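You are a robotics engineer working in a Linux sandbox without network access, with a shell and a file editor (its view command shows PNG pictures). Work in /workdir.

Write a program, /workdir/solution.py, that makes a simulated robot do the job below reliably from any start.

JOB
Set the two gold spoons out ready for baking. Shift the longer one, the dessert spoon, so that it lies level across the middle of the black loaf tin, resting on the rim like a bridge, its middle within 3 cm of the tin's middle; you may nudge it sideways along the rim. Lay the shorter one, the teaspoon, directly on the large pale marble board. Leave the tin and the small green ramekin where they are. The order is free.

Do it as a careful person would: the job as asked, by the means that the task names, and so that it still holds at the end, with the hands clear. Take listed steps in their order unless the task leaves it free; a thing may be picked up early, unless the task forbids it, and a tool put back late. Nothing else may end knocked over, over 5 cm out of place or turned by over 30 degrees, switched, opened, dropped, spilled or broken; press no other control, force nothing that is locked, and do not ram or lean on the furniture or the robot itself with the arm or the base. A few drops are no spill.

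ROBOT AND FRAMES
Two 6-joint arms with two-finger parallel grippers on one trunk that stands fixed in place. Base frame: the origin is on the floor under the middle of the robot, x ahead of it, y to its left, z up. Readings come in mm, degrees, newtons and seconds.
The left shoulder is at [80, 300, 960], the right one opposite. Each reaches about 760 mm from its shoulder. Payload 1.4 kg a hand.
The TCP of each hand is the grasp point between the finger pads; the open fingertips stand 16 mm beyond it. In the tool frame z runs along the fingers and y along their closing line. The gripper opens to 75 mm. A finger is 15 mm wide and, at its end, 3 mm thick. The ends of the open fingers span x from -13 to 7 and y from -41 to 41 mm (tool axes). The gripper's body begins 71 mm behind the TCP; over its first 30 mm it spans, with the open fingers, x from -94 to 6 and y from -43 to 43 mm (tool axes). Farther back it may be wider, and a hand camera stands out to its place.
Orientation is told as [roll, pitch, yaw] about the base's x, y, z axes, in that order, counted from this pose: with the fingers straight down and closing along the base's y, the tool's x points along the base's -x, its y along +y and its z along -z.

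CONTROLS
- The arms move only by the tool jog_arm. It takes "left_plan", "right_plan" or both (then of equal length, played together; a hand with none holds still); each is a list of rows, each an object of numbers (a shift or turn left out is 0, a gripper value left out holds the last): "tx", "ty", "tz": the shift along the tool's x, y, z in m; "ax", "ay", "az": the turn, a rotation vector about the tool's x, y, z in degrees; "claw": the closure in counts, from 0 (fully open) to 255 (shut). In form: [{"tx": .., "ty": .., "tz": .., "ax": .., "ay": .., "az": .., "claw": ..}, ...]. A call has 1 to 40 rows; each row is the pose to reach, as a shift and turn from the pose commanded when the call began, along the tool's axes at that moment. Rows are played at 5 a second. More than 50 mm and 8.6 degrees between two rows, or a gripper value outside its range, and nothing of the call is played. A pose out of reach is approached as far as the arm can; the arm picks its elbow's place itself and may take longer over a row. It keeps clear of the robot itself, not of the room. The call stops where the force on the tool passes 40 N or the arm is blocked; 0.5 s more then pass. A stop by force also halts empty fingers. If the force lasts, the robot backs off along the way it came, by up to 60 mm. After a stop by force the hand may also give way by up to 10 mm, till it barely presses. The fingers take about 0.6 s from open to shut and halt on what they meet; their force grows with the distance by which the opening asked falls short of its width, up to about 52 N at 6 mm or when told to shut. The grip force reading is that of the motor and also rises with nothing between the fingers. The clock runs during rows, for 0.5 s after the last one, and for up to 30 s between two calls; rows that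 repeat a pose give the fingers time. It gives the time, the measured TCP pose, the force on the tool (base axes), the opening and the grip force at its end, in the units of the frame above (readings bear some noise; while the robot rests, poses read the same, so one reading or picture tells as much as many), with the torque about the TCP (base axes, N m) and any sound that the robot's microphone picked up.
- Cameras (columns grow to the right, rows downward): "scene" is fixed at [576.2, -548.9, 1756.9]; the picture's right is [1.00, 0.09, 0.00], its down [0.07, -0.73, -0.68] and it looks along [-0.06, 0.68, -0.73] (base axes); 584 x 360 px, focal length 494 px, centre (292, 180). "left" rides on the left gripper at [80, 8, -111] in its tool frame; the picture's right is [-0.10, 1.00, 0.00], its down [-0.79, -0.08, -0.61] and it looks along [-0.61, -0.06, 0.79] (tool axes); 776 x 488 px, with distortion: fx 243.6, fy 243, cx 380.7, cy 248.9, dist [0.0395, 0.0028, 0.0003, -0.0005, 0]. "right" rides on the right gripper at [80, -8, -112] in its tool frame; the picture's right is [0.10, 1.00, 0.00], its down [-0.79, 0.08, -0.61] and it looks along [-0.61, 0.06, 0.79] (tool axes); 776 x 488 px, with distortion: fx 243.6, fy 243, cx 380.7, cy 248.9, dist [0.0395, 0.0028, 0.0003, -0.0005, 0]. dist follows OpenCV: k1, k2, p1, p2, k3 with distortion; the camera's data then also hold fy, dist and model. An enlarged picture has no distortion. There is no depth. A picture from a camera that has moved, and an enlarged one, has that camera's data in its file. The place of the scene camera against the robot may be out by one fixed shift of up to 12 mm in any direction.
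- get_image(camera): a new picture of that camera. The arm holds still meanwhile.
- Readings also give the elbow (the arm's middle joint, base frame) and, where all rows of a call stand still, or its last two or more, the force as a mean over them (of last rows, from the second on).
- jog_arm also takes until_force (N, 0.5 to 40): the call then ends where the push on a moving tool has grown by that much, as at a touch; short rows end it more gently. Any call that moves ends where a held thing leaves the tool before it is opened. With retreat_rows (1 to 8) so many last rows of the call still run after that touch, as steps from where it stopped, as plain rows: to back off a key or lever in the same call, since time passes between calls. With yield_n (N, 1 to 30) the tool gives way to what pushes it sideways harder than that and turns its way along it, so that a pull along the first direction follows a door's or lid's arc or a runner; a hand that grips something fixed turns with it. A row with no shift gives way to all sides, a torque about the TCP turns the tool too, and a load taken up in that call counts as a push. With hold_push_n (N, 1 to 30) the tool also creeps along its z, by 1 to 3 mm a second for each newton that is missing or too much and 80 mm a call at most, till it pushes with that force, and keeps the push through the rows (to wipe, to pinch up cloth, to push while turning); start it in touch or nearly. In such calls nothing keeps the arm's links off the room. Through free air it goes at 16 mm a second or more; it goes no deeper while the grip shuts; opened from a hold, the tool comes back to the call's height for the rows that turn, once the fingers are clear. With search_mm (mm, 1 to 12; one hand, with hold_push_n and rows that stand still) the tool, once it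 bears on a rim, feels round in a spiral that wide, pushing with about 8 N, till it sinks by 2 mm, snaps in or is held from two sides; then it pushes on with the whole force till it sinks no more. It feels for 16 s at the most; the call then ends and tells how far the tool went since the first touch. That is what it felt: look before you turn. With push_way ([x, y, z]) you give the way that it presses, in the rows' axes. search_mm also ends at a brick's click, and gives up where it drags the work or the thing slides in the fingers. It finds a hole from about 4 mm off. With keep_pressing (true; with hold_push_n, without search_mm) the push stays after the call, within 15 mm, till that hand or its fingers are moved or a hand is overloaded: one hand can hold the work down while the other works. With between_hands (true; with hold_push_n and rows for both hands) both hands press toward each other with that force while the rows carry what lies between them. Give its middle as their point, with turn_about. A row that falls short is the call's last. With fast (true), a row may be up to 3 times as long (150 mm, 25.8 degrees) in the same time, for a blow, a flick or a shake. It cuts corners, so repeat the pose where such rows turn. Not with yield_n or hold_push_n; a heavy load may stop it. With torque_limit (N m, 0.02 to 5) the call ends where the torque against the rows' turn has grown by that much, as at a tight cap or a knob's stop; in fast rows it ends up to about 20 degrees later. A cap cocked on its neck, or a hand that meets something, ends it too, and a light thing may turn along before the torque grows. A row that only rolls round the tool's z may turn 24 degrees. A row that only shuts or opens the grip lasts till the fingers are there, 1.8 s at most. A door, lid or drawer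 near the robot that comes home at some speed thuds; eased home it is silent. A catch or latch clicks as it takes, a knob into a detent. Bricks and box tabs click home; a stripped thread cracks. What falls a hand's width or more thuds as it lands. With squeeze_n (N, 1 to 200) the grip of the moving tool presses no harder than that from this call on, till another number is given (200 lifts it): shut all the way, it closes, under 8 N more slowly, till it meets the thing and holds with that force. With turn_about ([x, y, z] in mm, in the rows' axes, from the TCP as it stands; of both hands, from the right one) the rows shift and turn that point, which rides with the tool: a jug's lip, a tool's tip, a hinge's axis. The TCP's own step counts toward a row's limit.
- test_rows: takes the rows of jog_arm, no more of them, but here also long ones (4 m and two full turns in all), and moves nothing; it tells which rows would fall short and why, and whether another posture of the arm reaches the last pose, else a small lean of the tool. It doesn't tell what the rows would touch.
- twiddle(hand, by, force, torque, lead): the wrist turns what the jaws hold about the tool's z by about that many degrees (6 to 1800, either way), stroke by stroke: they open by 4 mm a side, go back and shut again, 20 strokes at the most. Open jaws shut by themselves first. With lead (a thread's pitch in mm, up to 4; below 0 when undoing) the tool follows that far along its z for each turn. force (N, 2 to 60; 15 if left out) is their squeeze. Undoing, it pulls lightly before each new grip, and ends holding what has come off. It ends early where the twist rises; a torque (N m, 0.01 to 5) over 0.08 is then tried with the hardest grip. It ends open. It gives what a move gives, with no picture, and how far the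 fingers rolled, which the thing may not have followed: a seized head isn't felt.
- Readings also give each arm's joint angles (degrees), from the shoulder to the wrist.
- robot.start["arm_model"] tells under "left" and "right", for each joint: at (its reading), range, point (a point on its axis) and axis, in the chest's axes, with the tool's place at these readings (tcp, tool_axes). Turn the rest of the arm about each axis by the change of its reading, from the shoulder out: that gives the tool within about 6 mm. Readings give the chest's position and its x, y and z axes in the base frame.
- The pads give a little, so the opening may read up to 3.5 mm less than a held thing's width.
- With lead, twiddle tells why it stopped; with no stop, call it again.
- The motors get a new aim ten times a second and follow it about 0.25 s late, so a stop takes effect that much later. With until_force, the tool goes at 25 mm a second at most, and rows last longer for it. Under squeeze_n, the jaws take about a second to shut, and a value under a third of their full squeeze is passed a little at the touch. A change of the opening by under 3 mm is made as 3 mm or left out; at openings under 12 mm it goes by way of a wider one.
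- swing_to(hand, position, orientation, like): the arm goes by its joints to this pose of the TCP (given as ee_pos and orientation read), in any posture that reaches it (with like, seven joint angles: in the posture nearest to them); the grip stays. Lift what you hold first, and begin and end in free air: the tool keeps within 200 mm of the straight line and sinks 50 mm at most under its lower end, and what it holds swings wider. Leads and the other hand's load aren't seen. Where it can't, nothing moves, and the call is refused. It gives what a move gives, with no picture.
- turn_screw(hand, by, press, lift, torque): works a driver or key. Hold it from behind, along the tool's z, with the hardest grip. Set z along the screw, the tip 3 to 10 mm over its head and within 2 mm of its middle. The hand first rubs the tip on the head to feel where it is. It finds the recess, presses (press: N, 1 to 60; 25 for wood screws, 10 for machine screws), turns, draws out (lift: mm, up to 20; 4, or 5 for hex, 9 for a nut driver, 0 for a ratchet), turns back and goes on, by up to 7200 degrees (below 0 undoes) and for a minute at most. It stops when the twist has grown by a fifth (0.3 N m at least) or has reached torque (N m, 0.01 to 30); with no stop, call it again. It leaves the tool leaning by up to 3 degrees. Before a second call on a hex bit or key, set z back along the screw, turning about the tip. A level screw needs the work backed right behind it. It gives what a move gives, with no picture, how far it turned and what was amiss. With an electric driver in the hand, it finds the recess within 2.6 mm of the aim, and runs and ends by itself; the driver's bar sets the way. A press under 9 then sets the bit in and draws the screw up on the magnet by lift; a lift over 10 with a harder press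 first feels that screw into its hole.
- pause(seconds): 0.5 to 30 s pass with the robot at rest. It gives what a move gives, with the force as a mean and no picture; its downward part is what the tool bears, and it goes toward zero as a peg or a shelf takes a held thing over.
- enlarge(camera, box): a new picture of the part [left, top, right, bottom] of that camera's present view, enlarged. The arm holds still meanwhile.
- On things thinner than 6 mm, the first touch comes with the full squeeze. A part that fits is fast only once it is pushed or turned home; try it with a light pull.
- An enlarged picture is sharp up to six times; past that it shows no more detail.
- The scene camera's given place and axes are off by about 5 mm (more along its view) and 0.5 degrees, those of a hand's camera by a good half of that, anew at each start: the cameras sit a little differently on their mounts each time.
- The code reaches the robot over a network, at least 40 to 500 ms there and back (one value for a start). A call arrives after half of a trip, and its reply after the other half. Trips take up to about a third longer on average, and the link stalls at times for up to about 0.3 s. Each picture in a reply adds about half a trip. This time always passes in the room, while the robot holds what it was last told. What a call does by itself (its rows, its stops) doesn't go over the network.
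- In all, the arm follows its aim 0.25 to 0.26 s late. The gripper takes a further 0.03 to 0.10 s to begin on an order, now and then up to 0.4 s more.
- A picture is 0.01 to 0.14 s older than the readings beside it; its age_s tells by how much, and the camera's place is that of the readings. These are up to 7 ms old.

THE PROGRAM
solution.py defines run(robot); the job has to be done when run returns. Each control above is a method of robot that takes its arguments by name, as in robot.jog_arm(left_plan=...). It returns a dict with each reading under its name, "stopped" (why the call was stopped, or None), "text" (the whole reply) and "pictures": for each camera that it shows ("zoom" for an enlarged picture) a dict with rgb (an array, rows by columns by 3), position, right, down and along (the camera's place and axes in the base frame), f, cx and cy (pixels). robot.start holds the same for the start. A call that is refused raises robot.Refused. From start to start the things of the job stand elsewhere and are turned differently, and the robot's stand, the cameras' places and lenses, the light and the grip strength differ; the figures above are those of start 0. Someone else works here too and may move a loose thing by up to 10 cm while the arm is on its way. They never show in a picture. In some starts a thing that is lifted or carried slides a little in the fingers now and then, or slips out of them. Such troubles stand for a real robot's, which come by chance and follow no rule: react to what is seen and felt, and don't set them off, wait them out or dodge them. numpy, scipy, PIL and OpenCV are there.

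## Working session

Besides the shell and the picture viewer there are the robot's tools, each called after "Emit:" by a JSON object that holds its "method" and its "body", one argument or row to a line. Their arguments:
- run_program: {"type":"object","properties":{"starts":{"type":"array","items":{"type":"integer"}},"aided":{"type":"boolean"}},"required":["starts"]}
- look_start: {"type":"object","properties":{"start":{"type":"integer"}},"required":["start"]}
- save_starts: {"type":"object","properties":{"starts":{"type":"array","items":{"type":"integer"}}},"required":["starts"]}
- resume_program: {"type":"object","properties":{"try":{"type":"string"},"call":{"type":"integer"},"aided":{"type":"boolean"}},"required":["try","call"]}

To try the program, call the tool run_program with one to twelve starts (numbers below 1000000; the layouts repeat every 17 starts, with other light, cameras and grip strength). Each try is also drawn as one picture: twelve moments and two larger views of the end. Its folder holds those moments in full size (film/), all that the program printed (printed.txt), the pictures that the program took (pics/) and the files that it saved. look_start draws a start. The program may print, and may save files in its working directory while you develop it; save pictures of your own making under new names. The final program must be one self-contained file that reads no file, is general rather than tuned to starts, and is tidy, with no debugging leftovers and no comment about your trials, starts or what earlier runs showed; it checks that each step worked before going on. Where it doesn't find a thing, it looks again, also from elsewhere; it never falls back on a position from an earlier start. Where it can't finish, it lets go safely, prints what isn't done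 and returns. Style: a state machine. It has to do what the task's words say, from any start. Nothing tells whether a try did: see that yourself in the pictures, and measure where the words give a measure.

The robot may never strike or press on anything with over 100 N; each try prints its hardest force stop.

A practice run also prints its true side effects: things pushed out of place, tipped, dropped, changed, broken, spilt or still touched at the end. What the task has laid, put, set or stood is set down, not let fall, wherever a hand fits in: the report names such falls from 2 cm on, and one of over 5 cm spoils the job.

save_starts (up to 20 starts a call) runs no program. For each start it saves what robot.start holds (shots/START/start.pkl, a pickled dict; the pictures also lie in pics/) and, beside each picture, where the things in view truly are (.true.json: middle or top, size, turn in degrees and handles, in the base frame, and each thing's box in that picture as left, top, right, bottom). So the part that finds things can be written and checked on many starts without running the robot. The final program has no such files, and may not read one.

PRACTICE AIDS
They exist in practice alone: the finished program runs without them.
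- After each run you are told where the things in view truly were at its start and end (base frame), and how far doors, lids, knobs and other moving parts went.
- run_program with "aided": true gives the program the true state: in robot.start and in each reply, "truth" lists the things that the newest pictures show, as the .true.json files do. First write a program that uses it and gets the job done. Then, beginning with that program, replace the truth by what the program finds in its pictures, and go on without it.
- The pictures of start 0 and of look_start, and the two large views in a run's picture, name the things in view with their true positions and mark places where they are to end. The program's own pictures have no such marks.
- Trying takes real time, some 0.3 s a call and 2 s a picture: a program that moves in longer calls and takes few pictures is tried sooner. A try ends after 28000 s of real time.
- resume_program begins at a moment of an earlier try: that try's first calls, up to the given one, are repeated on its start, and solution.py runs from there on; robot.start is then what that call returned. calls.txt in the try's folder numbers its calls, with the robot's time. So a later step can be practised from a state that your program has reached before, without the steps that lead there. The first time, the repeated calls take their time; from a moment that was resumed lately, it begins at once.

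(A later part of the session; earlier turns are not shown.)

View /tmp/m0.png

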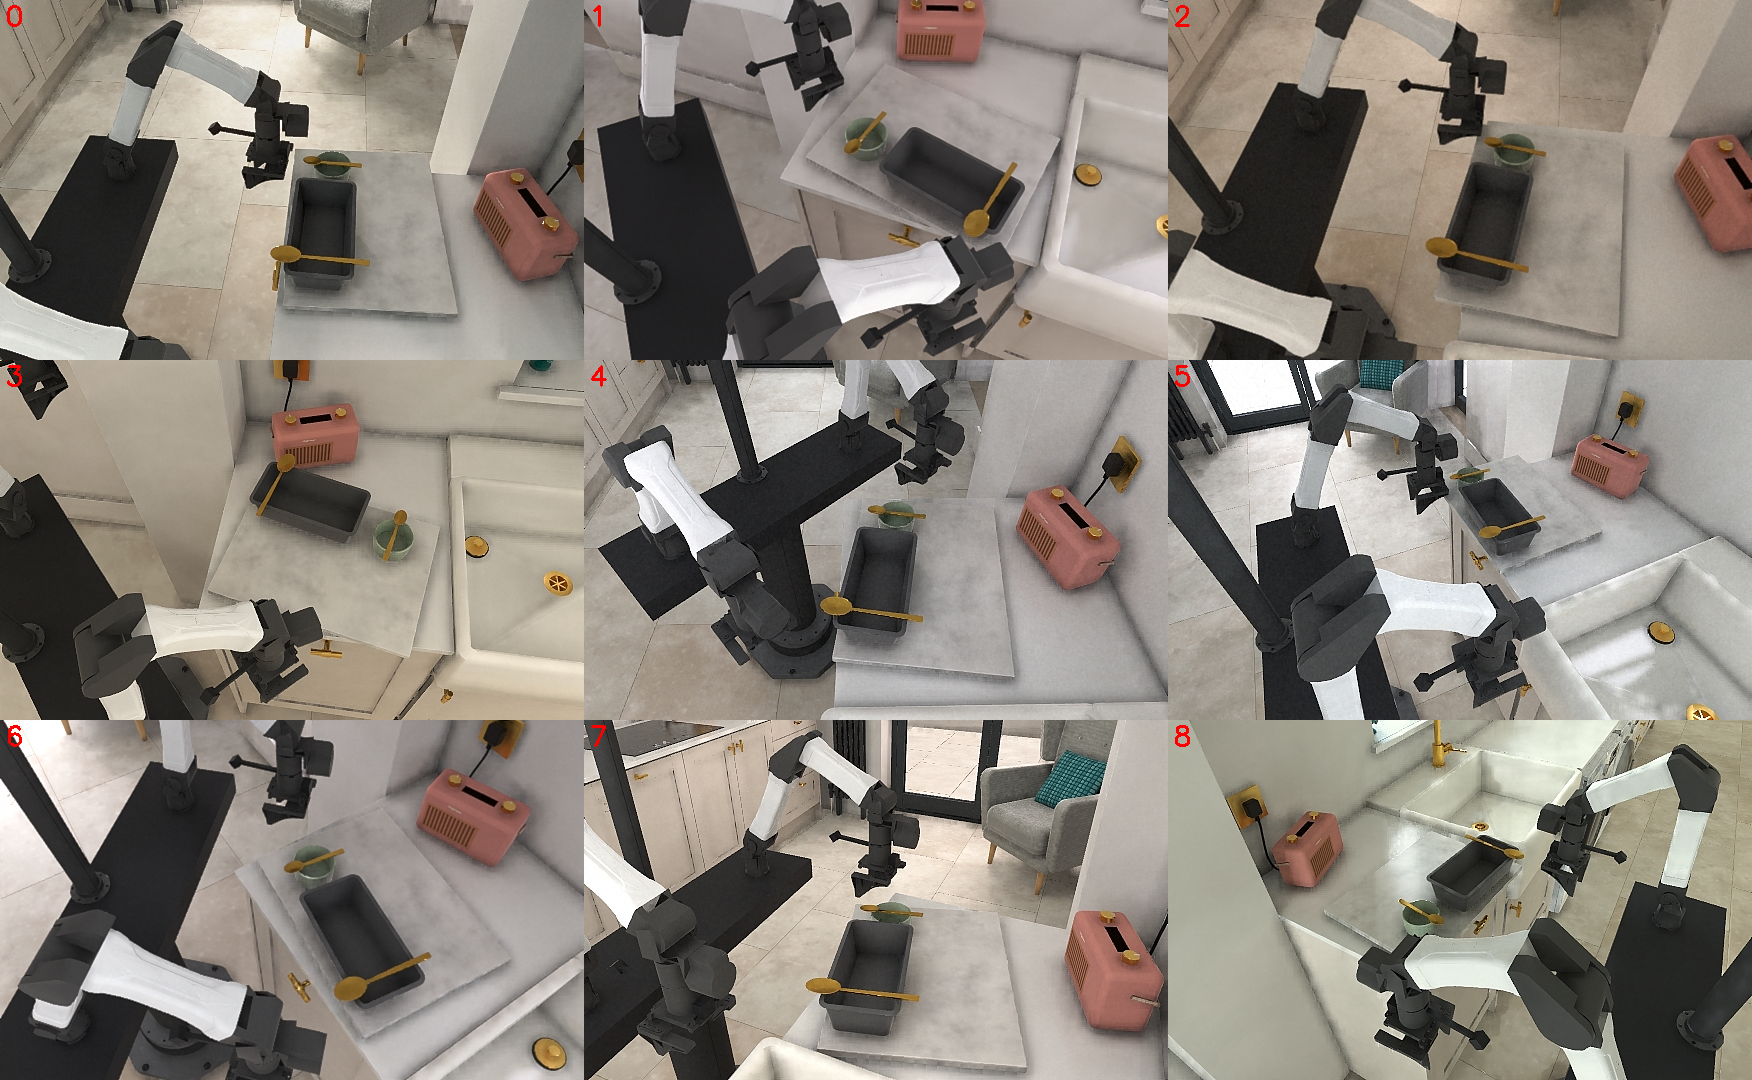

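View /tmp/m1.png

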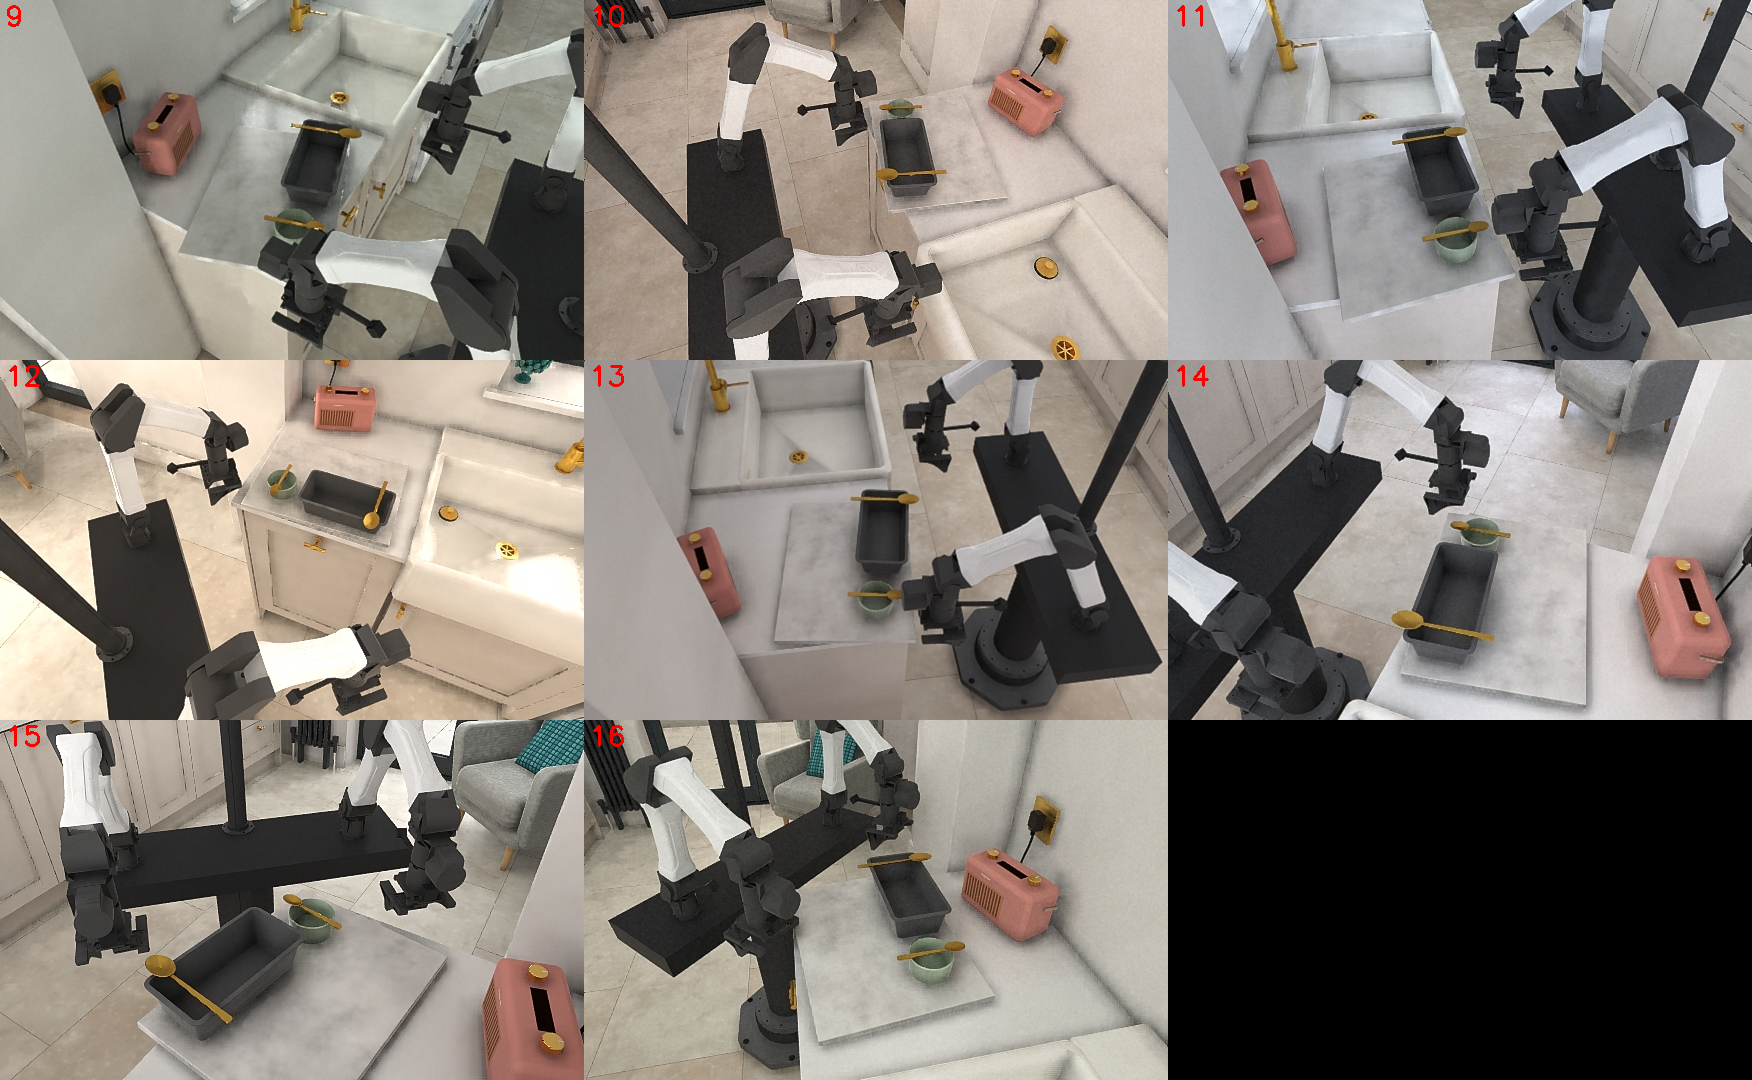

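```bash
mkdir -p /workdir/dev; cd /workdir/dev; cat > kin.py <<'EOF'
import numpy as np
from scipy.spatial.transform import Rotation as Rot
R0=np.diag([-1.,1.,-1.])
def rot(v): return Rot.from_rotvec(v).as_matrix()
def rpy2R(o): return Rot.from_euler('xyz',o,degrees=True).as_matrix()@R0
def R2rpy(R): return Rot.from_matrix(R@R0.T).as_euler('xyz',degrees=True)
J=[0,1,3,4,5,6]
class Arm:
    def __init__(s,start,side):
        m=start['arm_model'][side]; s.side=side
        c=np.array(start['chest position']); A=np.array(start['chest axes']).T
        s.q0=np.radians(np.array(m['at'])[J]); s.lim=np.radians(np.array(m['range'])[J])
        s.pt=np.array(m['point'])[J]@A.T+c; s.ax=np.array(m['axis'])[J]@A.T
        s.ax/=np.linalg.norm(s.ax,axis=1)[:,None]
        s.p0=A@np.array(m['tcp'])+c; s.Rt=Rot.from_matrix(A@np.array(m['tool_axes']).T).as_matrix()
    def fk(s,q,full=False):
        R=np.eye(3);t=np.zeros(3);P=[];A=[]
        for i in range(6):
            P.append(R@s.pt[i]+t);A.append(R@s.ax[i])
            r=rot(s.ax[i]*(q[i]-s.q0[i])); t=t+R@(s.pt[i]-r@s.pt[i]); R=R@r
        p=R@s.p0+t; Rt=R@s.Rt
        return (p,Rt,np.array(P),np.array(A)) if full else (p,Rt)
    def ik(s,p,R,q=None,it=60,margin=0):
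        q=s.q0.copy() if q is None else q.copy()
        for _ in range(it):
            pp,RR,P,A=s.fk(q,True)
            e=np.r_[p-pp,200*Rot.from_matrix(R@RR.T).as_rotvec()]
            if np.linalg.norm(e)<.05:break
            Jm=np.vstack([np.cross(A,pp-P).T,200*A.T])
            d=np.linalg.solve(Jm.T@Jm+25*np.eye(6),Jm.T@e)
            d*=min(1,.4/np.abs(d).max())
            q=np.clip(q+d,s.lim[:,0]+margin,s.lim[:,1]-margin)
        return q,np.linalg.norm(e)
def toolR(az,tilt,roll=0):
    # fingers lean forward (towards azimuth az) by tilt from straight down
    return rot([0,0,np.radians(az)])@rot([np.radians(roll),0,0])@rot([0,-np.radians(tilt),0])@R0
EOF
cat > reach.py <<'EOF'
import pickle,json
from kin import *
np.set_printoptions(precision=0,suppress=True,linewidth=200)
for s in range(17):
    d=pickle.load(open(f'../shots/{s}/start.pkl','rb'))
    T={o['name']:o for o in json.load(open(f'../shots/{s}/pics/000_scene.true.json'))['things']}
    arms={k:Arm(d,k) for k in('left','right')}
    if s==0:
        a=arms['left'];print(a.fk(a.q0),rpy2R(d['left_orientation']))
    print('start',s)
    for name,p in(('dessert',T['dessert spoon']['centre']),('tinmid',T['loaf tin']['centre'][:2]+[999]),('tea',T['teaspoon']['centre'])):
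        az=(T['teaspoon']['yaw']+90+90)%180-90
        out=f'   {name:8s} az {az:4.0f} '
        for k,a in arms.items():
            for tilt in range(0,91,3):
                q,e=a.ik(np.array(p,float),toolR(az,tilt),margin=np.radians(3))
                if e<1: out+=f' | {k} tilt {tilt} q {np.degrees(q)}';break
            else: out+=f' | {k} none'
        print(out)
EOF
python3 reach.py
```

```text
(array([398., 298., 885.]), array([[-1.,  0.,  0.],
       [ 0.,  1., -0.],
       [-0., -0., -1.]])) [[-1.  0.  0.]
 [ 0.  1. -0.]
 [-0. -0. -1.]]
start 0
   dessert  az   -1  | left tilt 51 q [ 38.  54.  33.  49. 118.  25.] | right tilt 45 q [ 33.  53.  31.  56. 113.  25.]
   tinmid   az   -1  | left tilt 39 q [ 28.  53.  27.  63. 106.  21.] | right tilt 57 q [ 42.  65.  14.  52. 125.  27.]
   tea      az   -1  | left tilt 27 q [ 4. 52. 32. 69. 91.  3.] | right none
start 1
   dessert  az   31  | left none | right tilt 36 q [ 10.  50.  33.  63.  78. -17.]
   tinmid   az   31  | left none | right tilt 30 q [20. 51. 29. 71. 85. -9.]
   tea      az   31  | left tilt 18 q [ 30.  45.  42.  84. 106.  60.] | right tilt 30 q [43. 53. 31. 66. 96. 11.]
start 2
   dessert  az   -8  | left tilt 51 q [ 47.  53.  34.  49. 119.  27.] | right tilt 24 q [ 26.  52.  25.  83. 103.  31.]
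   tinmid   az   -8  | left tilt 39 q [ 37.  50.  34.  61. 108.  23.] | right tilt 39 q [ 37.  52.  28.  69. 116.  37.]
   tea      az   -8  | left tilt 24 q [13. 51. 33. 72. 92.  5.] | right none
start 3
   dessert  az   30  | left tilt 87 q [ 50.  70.  29.   8. 170.  17.] | right tilt 36 q [23. 52. 29. 63. 86. -6.]
   tinmid   az   30  | left none | right tilt 39 q [ 13.  58.  18.  66.  80. -13.]
   tea      az   30  | left none | right tilt 57 q [ -8.  69.  14.  47.  59. -23.]
start 4
   dessert  az   35  | left none | right tilt 36 q [ 13.  52.  29.  65.  77. -18.]
   tinmid   az   35  | left none | right tilt 30 q [ 23.  52.  26.  72.  84. -10.]
   tea      az   35  | left tilt 12 q [ 28.  40.  51.  83. 101.  62.] | right tilt 30 q [46. 51. 35. 64. 96. 10.]
start 5
   dessert  az   -1  | left tilt 48 q [ 39.  52.  35.  52. 117.  28.] | right tilt 39 q [ 33.  55.  23.  68. 111.  28.]
   tinmid   az   -1  | left tilt 36 q [ 29.  50.  33.  65. 106.  23.] | right tilt 54 q [ 43.  55.  31.  49. 124.  29.]
   tea      az   -1  | left tilt 21 q [ 5. 56. 23. 80. 91.  3.] | right none
start 6
   dessert  az   37  | left none | right tilt 39 q [ 14.  52.  31.  61.  76. -18.]
   tinmid   az   37  | left none | right tilt 33 q [ 24.  50.  31.  66.  83. -11.]
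   tea      az   37  | left tilt 9 q [26. 41. 50. 85. 98. 62.] | right tilt 30 q [47. 57. 25. 69. 95.  8.]
start 7
   dessert  az   14  | left none | right tilt 36 q [11. 54. 26. 65. 88. -3.]
   tinmid   az   14  | left tilt 81 q [ 49.  72.  19.  18. 152.  17.] | right tilt 36 q [20. 57. 20. 67. 94.  5.]
   tea      az   14  | left tilt 33 q [ 27.  52.  34.  68. 111.  36.] | right tilt 51 q [ 42.  57.  34.  42. 112.  19.]
start 8
   dessert  az   -8  | left tilt 75 q [ 56.  65.  30.  17. 136.  16.] | right tilt 21 q [13. 43. 41. 76. 97. 20.]
   tinmid   az   -8  | left tilt 57 q [ 48.  58.  29.  43. 122.  24.] | right tilt 27 q [ 23.  51.  28.  78. 104.  28.]
   tea      az   -8  | left tilt 33 q [25. 53. 33. 62. 99. 14.] | right tilt 63 q [ 46.  63.  29.  39. 136.  32.]
start 9
   dessert  az   16  | left none | right tilt 42 q [19. 50. 36. 52. 92.  2.]
   tinmid   az   16  | left tilt 66 q [ 42.  62.  25.  43. 141.  33.] | right tilt 42 q [28. 61. 14. 63. 98.  9.]
   tea      az   16  | left tilt 24 q [ 17.  52.  31.  76. 103.  31.] | right tilt 63 q [ 49.  62.  33.  27. 119.  16.]
start 10
   dessert  az  -13  | left tilt 36 q [ 36.  54.  25.  67. 103.  19.] | right tilt 42 q [ 38.  52.  31.  68. 121.  43.]
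   tinmid   az  -13  | left tilt 30 q [26. 53. 24. 73. 96. 11.] | right tilt 63 q [ 48.  61.  24.  51. 141.  39.]
   tea      az  -13  | left tilt 30 q [ 3. 51. 36. 64. 85. -9.] | right none
start 11
   dessert  az    4  | left tilt 60 q [ 39.  61.  24.  43. 126.  25.] | right tilt 45 q [ 29.  62.  14.  62. 107.  18.]
   tinmid   az    4  | left tilt 45 q [ 30.  62.  14.  65. 113.  25.] | right tilt 57 q [ 38.  57.  31.  40. 118.  20.]
   tea      az    4  | left tilt 27 q [ 6. 54. 29. 71. 95.  9.] | right none
start 12
   dessert  az   45  | left none | right tilt 75 q [25. 69. 22. 14. 71. -5.]
   tinmid   az   45  | left tilt 75 q [ 32.  65.  23.  51. 160.  47.] | right tilt 69 q [34. 63. 30. 18. 80. -4.]
   tea      az   45  | left tilt 9 q [ 3. 43. 45. 85. 97. 47.] | right tilt 69 q [54. 65. 33. 14. 98.  3.]
start 13
   dessert  az  -10  | left tilt 42 q [ 41.  56.  23.  63. 110.  24.] | right tilt 33 q [ 32.  53.  25.  77. 111.  37.]
   tinmid   az  -10  | left tilt 33 q [ 31.  55.  22.  72. 101.  18.] | right tilt 51 q [ 43.  57.  26.  61. 128.  40.]
   tea      az  -10  | left tilt 24 q [ 7. 61. 14. 81. 89. -2.] | right none
start 14
   dessert  az    8  | left tilt 81 q [ 50.  71.  22.  13. 147.  14.] | right tilt 36 q [19. 48. 36. 60. 96.  9.]
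   tinmid   az    8  | left tilt 60 q [ 42.  58.  30.  44. 132.  31.] | right tilt 39 q [ 28.  57.  21.  65. 103.  16.]
   tea      az    8  | left tilt 27 q [ 18.  50.  36.  70. 101.  23.] | right tilt 66 q [ 49.  66.  26.  28. 127.  20.]
start 15
   dessert  az   36  | left none | right tilt 45 q [  8.  51.  35.  53.  71. -20.]
   tinmid   az   36  | left none | right tilt 36 q [ 18.  53.  27.  65.  80. -15.]
   tea      az   36  | left tilt 27 q [ 34.  48.  38.  84. 115.  67.] | right tilt 30 q [41. 57. 24. 69. 93.  4.]
start 16
   dessert  az   47  | left none | right tilt 30 q [ 35.  51.  29.  71.  84. -11.]
   tinmid   az   47  | left none | right tilt 36 q [ 25.  52.  29.  65.  77. -18.]
   tea      az   47  | left none | right tilt 60 q [  2.  61.  31.  37.  53. -26.]
```

```bash
cd /workdir; cat dev/kin.py > solution.py; cat >> solution.py <<'EOF'
import pickle,os
LOG=[]
def keep(tag,r):
    LOG.append((tag,{k:v for k,v in r.items()}))
    return r
def proj(c,P):
    d=np.array(P,float)-c['position']; z=d@c['along']
    return np.array([c['cx']+c['f']*(d@c['right'])/z,c['cy']+c['f']*(d@c['down'])/z])
def run(robot):
    print(os.getcwd(),os.listdir('.'),dir(robot))
    st=robot.start; sc=st['pictures']['scene']
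    T={o['name']:o for o in st['truth']} if isinstance(st['truth'],list) else st['truth']
    print(st['truth'])
    def zoom(P,w,h):
        u,v=proj(sc,P); r=keep('zoom',robot.enlarge(camera='scene',box=[int(u-w/2),int(v-h/2),int(u+w/2),int(v+h/2)]))
        print(r['text'][:300],{k:(v.shape if k=='rgb' else v) for k,v in r['pictures']['zoom'].items()})
    zoom([579,-22,999],120,74); zoom([595,263,972],96,60); zoom([370,300,960],130,130)
    arm=Arm(st,'left')
    rows=[dict(tz=-0.04*i,tx=0.01*i) for i in range(1,7)]
    r=keep('up',robot.jog_arm(left_plan=rows,right_plan=rows)); print(r['text'],r['pictures'].keys())
    for p,az,tilt in(([520,200,1150],0,25),([560,263,1080],0,35),([550,63,1080],0,45),([560,63,1040],0,45)):
        R=toolR(az,tilt);q,e=arm.ik(np.array(p,float),R);print(np.degrees(q),e)
        r=keep('swing',robot.swing_to(hand='left',position=p,orientation=list(R2rpy(R))));print(p,R2rpy(R),r['text'])
        r=keep('img',robot.get_image(camera='left'));print(r['text'])
        r=keep('img',robot.get_image(camera='scene'))
        zoom(np.array(p)+[-70,0,40],150,120)
    r=keep('close',robot.jog_arm(left_plan=[dict(claw=255)]*3));print(r['text'])
    r=keep('img',robot.get_image(camera='left'))
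    r=keep('img',robot.enlarge(camera='left',box=[280,180,480,320]))
    print({k:(v.shape if k=='rgb' else v) for k,v in r['pictures']['zoom'].items()})
    pickle.dump(LOG,open('log.pkl','wb'))
EOF
```

```text
(no output)
```

Emit:
{"method": "run_program", "body": {
  "starts": [0],
  "aided": true
}}

```text
start 0: the program crashed; ended at 3 s after 5 calls; force stops 0; side effects: none; picture: runs/002_start0/film.png
truly, at the start (base frame, mm): dessert spoon middle [579.0, -22.0, 999.0], turned 89.0 degrees; loaf tin middle [580.0, 63.0, 961.0], turned 89.0 degrees; teaspoon middle [595.0, 263.0, 972.0], turned 89.0 degrees; marble pastry board middle [672.0, 141.0, 918.0], turned 2.0 degrees; ramekin middle [595.0, 263.0, 947.0], turned -1.0 degrees
truly, at the end (base frame, mm): dessert spoon middle [579.0, -22.0, 999.0], turned 89.0 degrees; loaf tin middle [580.0, 63.0, 961.0], turned 89.0 degrees; teaspoon middle [595.0, 263.0, 972.0], turned 89.0 degrees; marble pastry board middle [672.0, 141.0, 918.0], turned 2.0 degrees; ramekin middle [595.0, 263.0, 947.0], turned -1.0 degrees
an f, cx and cy of its own {'position': array([ 576.2, -548.9, 1756.9]), 'right': array([0.9959, 0.0908, 0.    ]), 'down': array([ 0.0663, -0.7269, -0.6835]), 'along': array([-0.062 ,  0.6807, -0.7299]), 'f': 2967.3, 'cx': 52.0, 'cy': 324.0, 'age_s': 0.043, 'rgb': (360, 584, 3)}
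2.77 times; it has an f, cx and cy of its own {'position': array([ 576.2, -548.9, 1756.9]), 'right': array([0.9959, 0.0908, 0.    ]), 'down': array([ 0.0663, -0.7269, -0.6835]), 'along': array([-0.062 ,  0.6807, -0.7299]), 'f': 1369.5, 'cx': 444.3, 'cy': 282.5, 'age_s': 0.036, 'rgb': (360, 584, 3)}
t: 2.9
left_ee_pos: [361.0, 298.9, 1019.1]
left_orientation: [-0.1, 0.6, -0.6]
left_force: [-1.7, -0.7, -2.6]
left_torque: [0.04, -0.06, 0.0]
left_grip_width: 75.0
left_grip_force: 0.0
left_joint angles: [0.2, 17.5, 0.0, 75.4, 87.6, 89.9, -0.4]
left_elbow: [160.0, 299.9, 1211.9]
left hand out of reach, approached as far as the arm can: row 4 (row 4: joint 4 at its end (1 is at the shoulder); short by 19.0 mm and 0.0 degrees)
right_ee_pos: [267.8, -300.2, 1031.3]
right_orientation: [0.4, 0.4, 0.0]
right_force: [-0.7, 0.4, -3.1]
right_torque: [0.01, -0.04, -0.02]
right_grip_width: 75.0
right_grip_force: 0.0
right_joint angles: [-0.3, -3.1, 0.0, 96.0, 87.6, 89.6, -0.3]
right_elbow: [66.0, -299.9, 1223.9]
right hand out of reach, approached as far as the arm can: row 4 (row 4: joint 4 at its end (1 is at the shoulder); short by 9.0 mm and 0.0 degrees)
left joints allow a turn about the tool's z of: [120.0, -120.0]
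right joints allow a turn about the tool's z of: [60.0, -60.0]
chest position: [0.1, 0.1, 959.9]
chest axes: [[1.0, 0.0, 0.0], [0.0, 1.0, 0.0], [0.0, 0.0, 1.0]] dict_keys([])
[13.12717742 47.08302515  2.         88.         95.51082631 11.86676748] 57.337400286616614
Traceback (most recent call last):
  File "solution.py", line 59, in run
    r=keep('swing',robot.swing_to(hand='left',position=p,orientation=list(R2rpy(R))));print(p,R2rpy(R),r['text'])
                   ~~~~~~~~~~~~~~^^^^^^^^^^^^^^^^^^^^^^^^^^^^^^^^^^^^^^^^^^^^^^^^^^^
Refused: it found no way there; nothing moved
```

```bash
cd /workdir; ls -R runs | head -50; cat runs/002_start0/printed.txt | cut -c1-900 | head -8; cat runs/002_start0/calls.txt; python3 -c "
import cv2,glob,numpy as np
f=sorted(glob.glob('runs/002_start0/pics/*zoom*.png'));print(f)
cv2.imwrite('/tmp/a.png',np.vstack([cv2.resize(cv2.imread(x),None,fx=2,fy=2,interpolation=cv2.INTER_CUBIC) for x in f[:2]]))
cv2.imwrite('/tmp/b.png',cv2.resize(cv2.imread(f[2]),None,fx=2,fy=2,interpolation=cv2.INTER_CUBIC))
"
```

```text
runs:
002_start0

runs/002_start0:
calls.txt
film
film.png
pics
printed.txt
solution.py

runs/002_start0/film:
00_0s.png
01_0s.png
02_0s.png
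03_0s.png
04_0s.png
05_0s.png
06_3s.png
07_3s.png
08_3s.png
09_3s.png
10_3s.png
11_3s.png

runs/002_start0/pics:
000_left.json
000_left.png
000_right.json
000_right.png
000_scene.json
000_scene.png
001_zoom.json
001_zoom.png
002_zoom.json
002_zoom.png
003_zoom.json
003_zoom.png
/workdir/runs/002_start0 ['.link', 'solution.py', 'printed.txt', 'pics'] ['Refused', '__class__', '__delattr__', '__dict__', '__dir__', '__doc__', '__eq__', '__firstlineno__', '__format__', '__ge__', '__getattr__', '__getattribute__', '__getstate__', '__gt__', '__hash__', '__init__', '__init_subclass__', '__le__', '__lt__', '__module__', '__ne__', '__new__', '__reduce__', '__reduce_ex__', '__repr__', '__setattr__', '__sizeof__', '__static_attributes__', '__str__', '__subclasshook__', '__weakref__', '_answer', '_n', 'start']
[{'name': 'dessert spoon', 'centre': [579.0, -22.0, 999.0], 'size': [37.0, 184.0, 7.0], 'yaw': 89.0, 'tilt': 0, 'foot_top_z': [996.0, 1003.0]}, {'name': 'loaf tin', 'centre': [580.0, 63.0, 961.0], 'size': [250.0, 130.0, 70.0], 'yaw': 89.0, 'tilt': 0, 'foot_top_z': [926.0, 996.0]}, {'name': 'teaspoon', 'centre': [595.0, 263.0, 972.0], 'size': [27.0, 134.0, 7.0], 'yaw': 89.0, 'tilt': 0, 'foot_top_z': [968.0, 975.0]}, {'name': 'marble pastry board', 'centre': [672.0, 141.0, 918.0], 'size': [330.0, 440.0, 16.0], 'yaw': 2.0, 'tilt': 0, 'foot_top_z': [910.0, 926.0]}, {'name': 'ramekin', 'centre': [595.0, 263.0, 947.0], 'size': [88.0, 84.0, 42.0], 'yaw': -1.0, 'tilt': 0, 'foot_top_z': [926.0, 968.0]}]
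4.87 times; it has an f, cx and cy of its own {'position': array([ 576.2, -548.9, 1756.9]), 'right': array([0.9959, 0.0908, 0.    ]), 'down': array([ 0.0663, -0.7269, -0.6835]), 'along': array([-0.062 ,  0.6807, -0.7299]), 'f': 2405.9, 'cx': 160.6, 'cy': -175.1, 'age_s': 0.03, 'rgb': (360, 584, 3)}
6.00 times; it has an f, cx and cy of its own {'position': array([ 576.2, -548.9, 1756.9]), 'right': array([0.9959, 0.0908, 0.    ]), 'down': array([ 0.0663, -0.7269, -0.6835]), 'along': array([-0.062 ,  0.6807, -0.7299]), 'f': 2967.3, 'cx': 52.0, 'cy': 324.0, 'age_s': 0.043, 'rgb': (360, 584, 3)}
2.77 times; it has an f, cx and cy of its own {'position': array([ 576.2, -548.9, 1756.9]), 'right': array([0.9959, 0.0908, 0.    ]), 'down': array([ 0.0663, -0.7269, -0.6835]), 'along': array([-0.062 ,  0.6807, -0.7299]), 'f': 1369.5, 'cx': 444.3, 'cy': 282.5, 'age_s': 0.036, 'rgb': (360, 584, 3)}
t: 2.9
left_ee_pos: [361.0, 298.9, 1019.1]
left_orientation: [-0.1, 0.6, -0.6]
1 0.2 s enlarge
2 0.8 s enlarge
3 1.1 s enlarge
4 2.9 s jog_arm
['runs/002_start0/pics/001_zoom.png', 'runs/002_start0/pics/002_zoom.png', 'runs/002_start0/pics/003_zoom.png']
```

View /tmp/a.png

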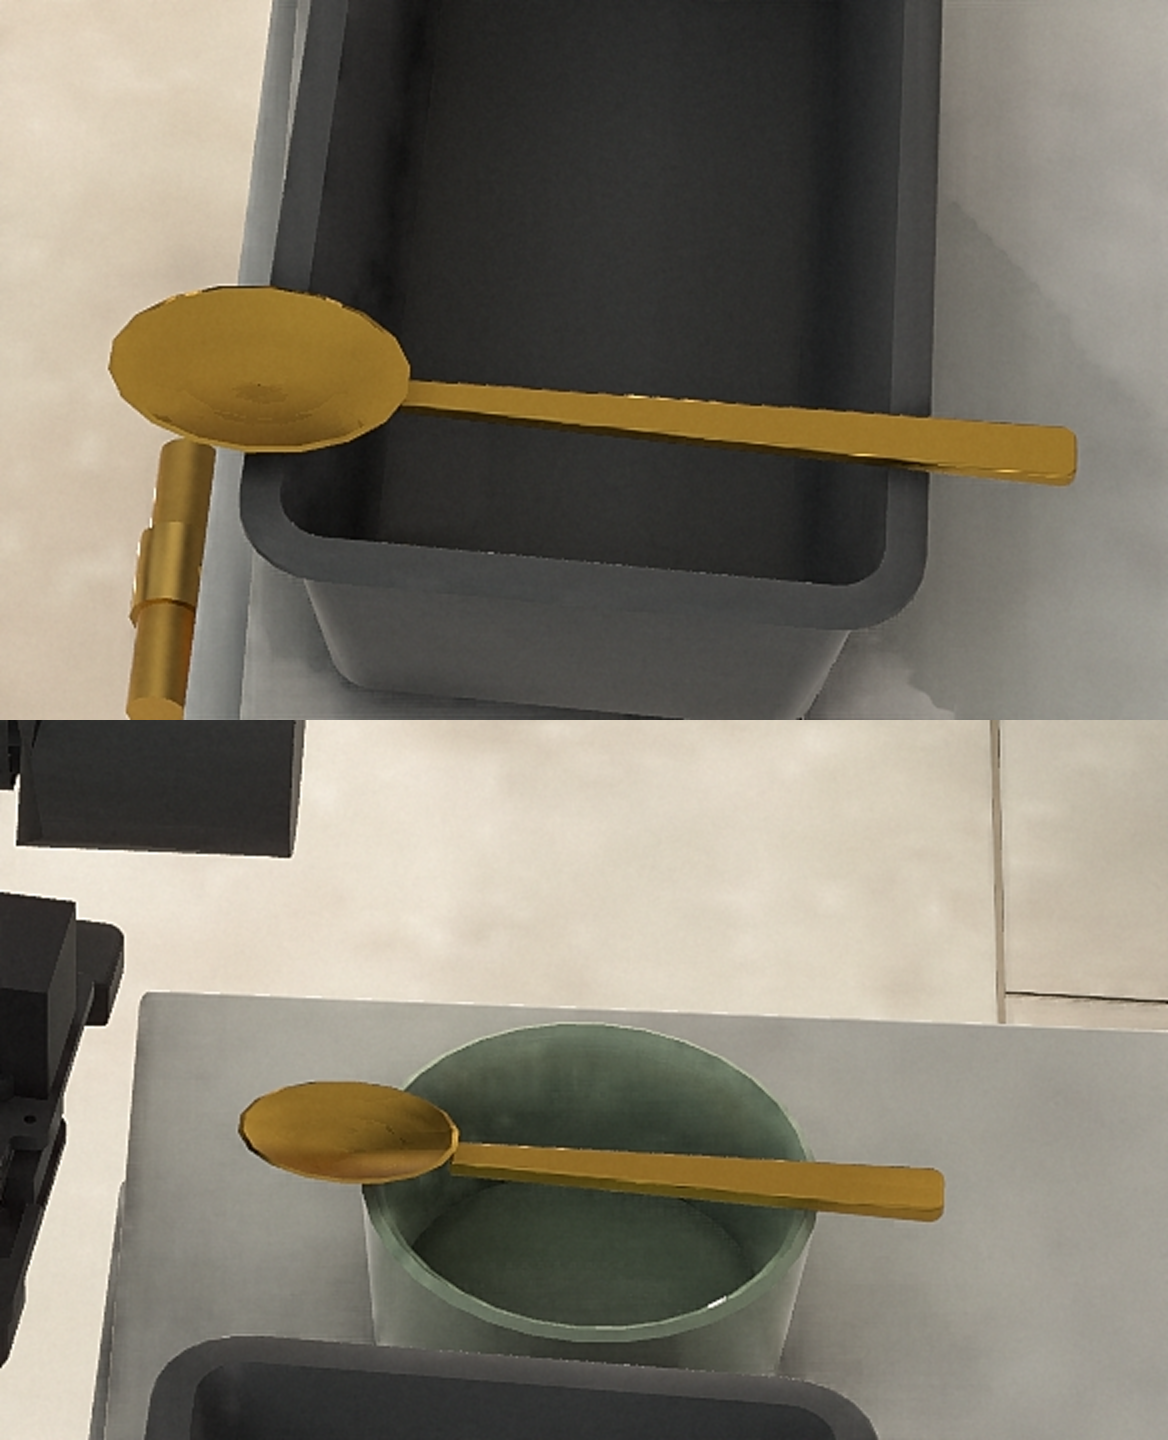

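View /tmp/b.png

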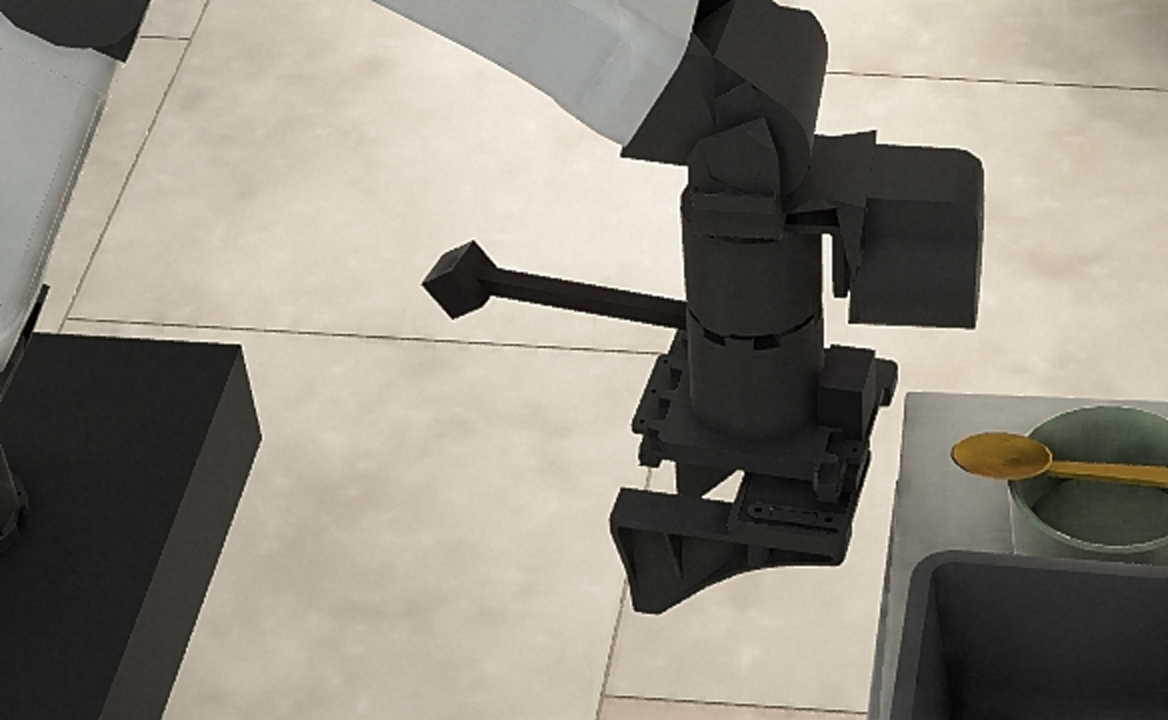

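```bash
cd /workdir; cat dev/kin.py > solution.py; cat >> solution.py <<'EOF'
import pickle,os
LOG=[]
def keep(tag,r):
    LOG.append((tag,{k:v for k,v in r.items()}))
    return r
def proj(c,P):
    d=np.array(P,float)-c['position']; z=d@c['along']
    return np.array([c['cx']+c['f']*(d@c['right'])/z,c['cy']+c['f']*(d@c['down'])/z])
np.set_printoptions(precision=1,suppress=True,linewidth=200)
def run(robot):
    st=robot.start; sc=st['pictures']['scene']
    def zoom(P,w,h):
        u,v=proj(sc,P); r=keep('zoom',robot.enlarge(camera='scene',box=[int(u-w/2),int(v-h/2),int(u+w/2),int(v+h/2)]))
    arm=Arm(st,'left')
    cmd=[np.array(st['left_ee_pos']),rpy2R(st['left_orientation'])]
    def go(p,R,step=30,hold=0,**kw):
        p=np.array(p,float)
        q,e=arm.ik(p,R)
        d=cmd[1].T@(p-cmd[0]); w=np.degrees(Rot.from_matrix(cmd[1].T@R).as_rotvec())
        n=int(max(1,np.ceil(np.linalg.norm(d)/step),np.ceil(np.linalg.norm(w)/6)))
        rows=[dict(zip(('tx','ty','tz','ax','ay','az'),map(float,np.r_[d/1000,w]*min(1,i/n))),**kw) for i in range(1,n+1+hold)]
        r=keep('jog',robot.jog_arm(left_plan=rows)); cmd[:]=p,R
        Rm=rpy2R(r['left_orientation'])
        qm=np.radians(np.array(r['left_joint angles'])[J]); pf,Rf=arm.fk(qm)
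        print(r['t'],'ik',round(e,1),'err',np.array(r['left_ee_pos'])-p,np.degrees(Rot.from_matrix(Rm@R.T).as_rotvec()),'dq',np.degrees(qm-q),'fk',pf-r['left_ee_pos'],'F',r['left_force'],r['stopped'],r['left_grip_width'])
        if 'reach' in r['text']: print(r['text'])
    def look(z=False):
        r=keep('img',robot.get_image(camera='left'))
        if z: zoom(cmd[0]+[-50,0,20],150,100)
    go([360,298,1000],toolR(0,5))
    go([400,290,1120],toolR(0,35));look()
    go([520,263,1120],toolR(0,45));look()
    go([560,263,1060],toolR(0,40));look(1)
    go([580,263,1010],toolR(0,35),claw=150);look(1)
    go([580,263,1012],toolR(0,35),claw=150)
    go([580,263,1014],toolR(0,35),claw=150)
    go([580,263,1016],toolR(0,35),claw=150)
    go([580,263,1018],toolR(0,35),claw=150)
    go([580,265,1018],toolR(0,35),claw=150)
    go([580,267,1018],toolR(0,35),claw=150)
    go([580,269,1018],toolR(0,35),claw=150)
    go([580,271,1018],toolR(0,35),claw=150)
    go([580,269,1018],toolR(0,35),claw=150)
    go([580,267,1018],toolR(0,35),claw=150)
    go([580,265,1018],toolR(0,35),claw=150)
    go([580,263,1018],toolR(0,35),claw=150)
    go([580,263,1018],toolR(0,35),claw=150,hold=5)
    go([560,263,1080],toolR(0,45),claw=0)
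    go([540,63,1100],toolR(0,55));look()
    go([570,63,1045],toolR(0,50));look(1)
    go([570,63,1045],toolR(0,50),claw=255,hold=3);look(1)
    r=keep('img',robot.enlarge(camera='left',box=[280,180,480,306]))
    print({k:(v.shape if k=='rgb' else v) for k,v in r['pictures']['zoom'].items()})
    go([450,100,1120],toolR(-20,45),claw=150);look()
    go([480,100,1150],toolR(-20,50));look()
    pickle.dump(LOG,open('log.pkl','wb'))
EOF
```

```text
(no output)
```

Emit:
{"method": "run_program", "body": {
  "starts": [0],
  "aided": true
}}

```text
start 0: the program ran to its end; ended at 37 s after 38 calls; force stops 0; side effects: none; picture: runs/003_start0/film.png
truly, at the start (base frame, mm): dessert spoon middle [579.0, -22.0, 999.0], turned 89.0 degrees; loaf tin middle [580.0, 63.0, 961.0], turned 89.0 degrees; teaspoon middle [595.0, 263.0, 972.0], turned 89.0 degrees; marble pastry board middle [672.0, 141.0, 918.0], turned 2.0 degrees; ramekin middle [595.0, 263.0, 947.0], turned -1.0 degrees
truly, at the end (base frame, mm): dessert spoon middle [579.0, -22.0, 999.0], turned 89.0 degrees; loaf tin middle [580.0, 63.0, 961.0], turned 89.0 degrees; teaspoon middle [595.0, 263.0, 972.0], turned 89.0 degrees; marble pastry board middle [672.0, 141.0, 918.0], turned 2.0 degrees; ramekin middle [595.0, 263.0, 947.0], turned -1.0 degrees
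truly, parts that move: radio volume knob turns from 0 (shut) to 210 (open) degrees: 0 at the start, 0 to 0 on the way, 0 at the end; radio tuning knob turns from 0 (shut) to 240 (open) degrees: 0 at the start, 0 to 0 on the way, 0 at the end
3.6 ik 0.0 err [-0.4 -0.3  2.7] [ 0.1 -0.6 -0.1] dq [ 0.1 -0.7  0.8 -0.6  0.1 -0.1] fk [-0.1 -0.2  0.2] F [-8.3, 0.5, -3.7] None 30.8
14.6 ik 0.0 err [-1.2 -0.3  2.4] [ 0.1 -0.5 -0. ] dq [ 0.1 -0.9  1.1 -0.7  0.1 -0.1] fk [-0.1 -0.2 -0. ] F [-7.1, 0.4, -3.3] None 30.8
15.5 ik 0.0 err [-0.3 -0.8  4. ] [ 0.  -0.6  0. ] dq [ 0.1 -0.6  0.3 -0.4  0.1  0. ] fk [ 0.1 -0.1 -0.6] F [-8.0, 0.3, -2.8] None 30.8
16.4 ik 0.0 err [-0.2 -0.9  4.1] [ 0.  -0.6  0.1] dq [ 0.2 -0.5  0.3 -0.3  0.2  0.1] fk [ 0.2 -0.2 -0.7] F [-1.7, -0.9, -0.6] None 30.8
17.4 ik 0.0 err [-0.2 -1.8  4.1] [ 0.  -0.6  0.1] dq [ 0.2 -0.5  0.1 -0.3  0.3  0.2] fk [ 0.5  0.3 -0.1] F [-2.4, -0.6, -0.2] None 30.8
18.3 ik 0.0 err [ 0.2 -1.2  4.1] [ 0.1 -0.6  0.2] dq [ 0.2 -0.4 -0.  -0.2  0.2  0.2] fk [ 0.3  0.  -0.1] F [-1.9, -0.1, -0.1] None 30.8
19.3 ik 0.0 err [0.  0.3 4. ] [ 0.1 -0.6  0.2] dq [-0.1 -0.5  0.1 -0.3  0.2  0. ] fk [0.5 0.8 0. ] F [-1.8, -0.2, -0.9] None 30.8
20.2 ik 0.0 err [-0.1  1.1  4. ] [ 0.1 -0.6  0.1] dq [-0.1 -0.5  0.2 -0.3  0.  -0.2] fk [0.5 0.2 0. ] F [-2.4, -0.1, 0.2] None 30.8
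21.2 ik 0.0 err [-0.3  2.1  3.9] [ 0.1 -0.6 -0. ] dq [-0.3 -0.6  0.2 -0.4 -0.1 -0.3] fk [0.6 0.2 0.1] F [-4.3, 0.2, -0.8] None 30.8
22.2 ik 0.0 err [-0.3  1.5  3.9] [-0.  -0.6 -0.3] dq [-0.2 -0.6  0.3 -0.4 -0.2 -0.4] fk [0.4 0.  0.1] F [-5.3, 0.1, -1.9] None 30.8
24.1 ik 0.0 err [-0.3  1.4  3.9] [-0.  -0.6 -0.3] dq [-0.2 -0.6  0.3 -0.4 -0.2 -0.4] fk [0.4 0.1 0.1] F [-5.0, 0.9, -1.5] None 30.8
25.5 ik 0.0 err [-0.6  0.5 -2.3] [-0.1  0.5 -0. ] dq [-0.1  0.2 -0.   0.3 -0.3 -0. ] fk [ 0.2 -0.2 -0.1] F [2.7, 0.5, 0.6] None 75.0
27.7 ik 0.0 err [-0.1 -0.4  2.9] [-0.2 -0.1 -0.4] dq [-0.1 -0.  -0.6  0.2 -0.5 -0.3] fk [0.3 0.5 0.3] F [-7.0, 6.1, -6.1] None 75.0
29.6 ik 0.0 err [-2.5  0.2  3.6] [-0.  -0.3 -0.1] dq [ 0.2 -0.8  0.9 -0.2  0.2 -0.1] fk [-0.2 -0.2 -1. ] F [-11.0, 6.2, -6.6] None 75.0
32.4 ik 0.0 err [-0.8 -0.5  4.4] [ 0.  -0.4  0. ] dq [ 0.2 -0.3 -0.1  0.1  0.3 -0.1] fk [-0.2 -0.2 -0.5] F [-2.8, 2.7, -1.2] None 0.0
{'position': array([ 432.2,   70.4, 1058.6]), 'right': array([0.1, 1. , 0.1]), 'down': array([ 0. , -0.1,  1. ]), 'along': array([ 1. , -0.1, -0. ]), 'f': 942.8, 'cx': 390.2, 'cy': 266.4, 'age_s': 0.036, 'rgb': (487, 776, 3)}
35.4 ik 0.0 err [ 3.2 -1.6 -1.9] [-0.2 -0.1  0.5] dq [-0.   0.5  0.1 -0.7  0.3  0.5] fk [ 0.4  0.5 -0.3] F [2.8, -3.1, 1.4] None 31.1
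36.9 ik 0.0 err [-1.1 -0.7  0.3] [-0.3 -0.2  0.3] dq [ 0.1 -0.5  0.8 -0.5  0.3  0.4] fk [ 0.1  0.5 -0.3] F [-7.0, 3.2, -7.0] None 31.1
```

```bash
cd /workdir; head -5 runs/003_start0/printed.txt; ls runs/003_start0/pics; cat > dev/mont.py <<'EOF'
import sys,cv2,numpy as np,os
def mont(files,out,cols=2,w=776,h=488,labels=None):
    ims=[]
    for i,f in enumerate(files):
        im=cv2.imread(f) if isinstance(f,str) else f
        s=min(w/im.shape[1],h/im.shape[0]); im=cv2.resize(im,None,fx=s,fy=s,interpolation=cv2.INTER_AREA if s<1 else cv2.INTER_CUBIC)
        c=np.zeros((h,w,3),np.uint8); c[:im.shape[0],:im.shape[1]]=im[:h,:w]
        cv2.putText(c,labels[i] if labels else (os.path.basename(f) if isinstance(f,str) else str(i)),(4,16),0,.55,(0,0,255),2); ims.append(c)
    while len(ims)%cols: ims.append(ims[0]*0)
    cv2.imwrite(out,np.vstack([np.hstack(ims[i:i+cols]) for i in range(0,len(ims),cols)]))
if __name__=='__main__':
    cols=int(sys.argv[2]); w=int(sys.argv[3])
    mont(sys.argv[4:],sys.argv[1],cols,w,int(w*488/776))
EOF
python3 dev/mont.py /tmp/a.png 2 776 $(ls runs/003_start0/pics/*left.png | tail -n +2 | head -8); python3 dev/mont.py /tmp/b.png 2 776 runs/003_start0/pics/*zoom.png runs/003_start0/pics/*left.png(N) 2>/dev/null || python3 dev/mont.py /tmp/b.png 2 776 runs/003_start0/pics/*zoom.png
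```

```text
1.7 ik 0.0 err [-1.  -0.3 -4.7] [-0.1  0.4 -0. ] dq [-0.1  0.1  1.  -0.7 -0.1 -0.1] fk [ 0.2  0.4 -0.1] F [4.9, -0.1, 1.7] None 75.0
3.5 ik 0.0 err [-2.9 -0.6 -6.1] [-0.1  1.1 -0.4] dq [ 0.  -0.1  1.2 -0.  -0.3 -0.2] fk [ 0.3 -0.2 -0.1] F [-0.2, 1.1, -2.6] None 75.0
5.6 ik 0.0 err [-4.9  1.  -1.3] [ 0.2  0.2 -0.4] dq [-0.1 -1.1  1.7 -0.3 -0.2 -0.4] fk [-0.1 -0.2 -0. ] F [-7.5, 1.2, -7.9] None 75.0
7.5 ik 0.0 err [-3.6  0.7  0.9] [ 0.2  0.1 -0.1] dq [-0.1 -0.8  0.9 -0.   0.  -0.2] fk [ 0.3  0.4 -0. ] F [-1.7, -0.2, -1.0] None 75.0
9.9 ik 0.0 err [-2.9 -0.6  0.6] [ 0.1 -0.1 -0.1] dq [ 0.1 -1.   1.6 -0.7  0.1 -0.1] fk [-0.1  0.3 -0.4] F [-9.3, 0.8, -4.9] None 30.8
000_left.json
000_left.png
000_right.json
000_right.png
000_scene.json
000_scene.png
003_left.json
003_left.png
006_left.json
006_left.png
008_left.json
008_left.png
009_zoom.json
009_zoom.png
011_left.json
011_left.png
012_zoom.json
012_zoom.png
031_left.json
031_left.png
034_left.json
034_left.png
035_zoom.json
035_zoom.png
037_left.json
037_left.png
038_zoom.json
038_zoom.png
039_zoom.json
039_zoom.png
042_left.json
042_left.png
044_left.json
044_left.pngbash: syntax error near unexpected token `('
bash: `python3 dev/mont.py /tmp/a.png 2 776 $(ls runs/003_start0/pics/*left.png | tail -n +2 | head -8); python3 dev/mont.py /tmp/b.png 2 776 runs/003_start0/pics/*zoom.png runs/003_start0/pics/*left.png(N) 2>/dev/null || python3 dev/mont.py /tmp/b.png 2 776 runs/003_start0/pics/*zoom.png'
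```

```bash
cd /workdir; python3 dev/mont.py /tmp/a.png 2 776 $(ls runs/003_start0/pics/*left.png | tail -n +2 | head -8); python3 dev/mont.py /tmp/b.png 2 776 runs/003_start0/pics/*zoom.png runs/003_start0/pics/044_left.png
```

```text
(no output)
```

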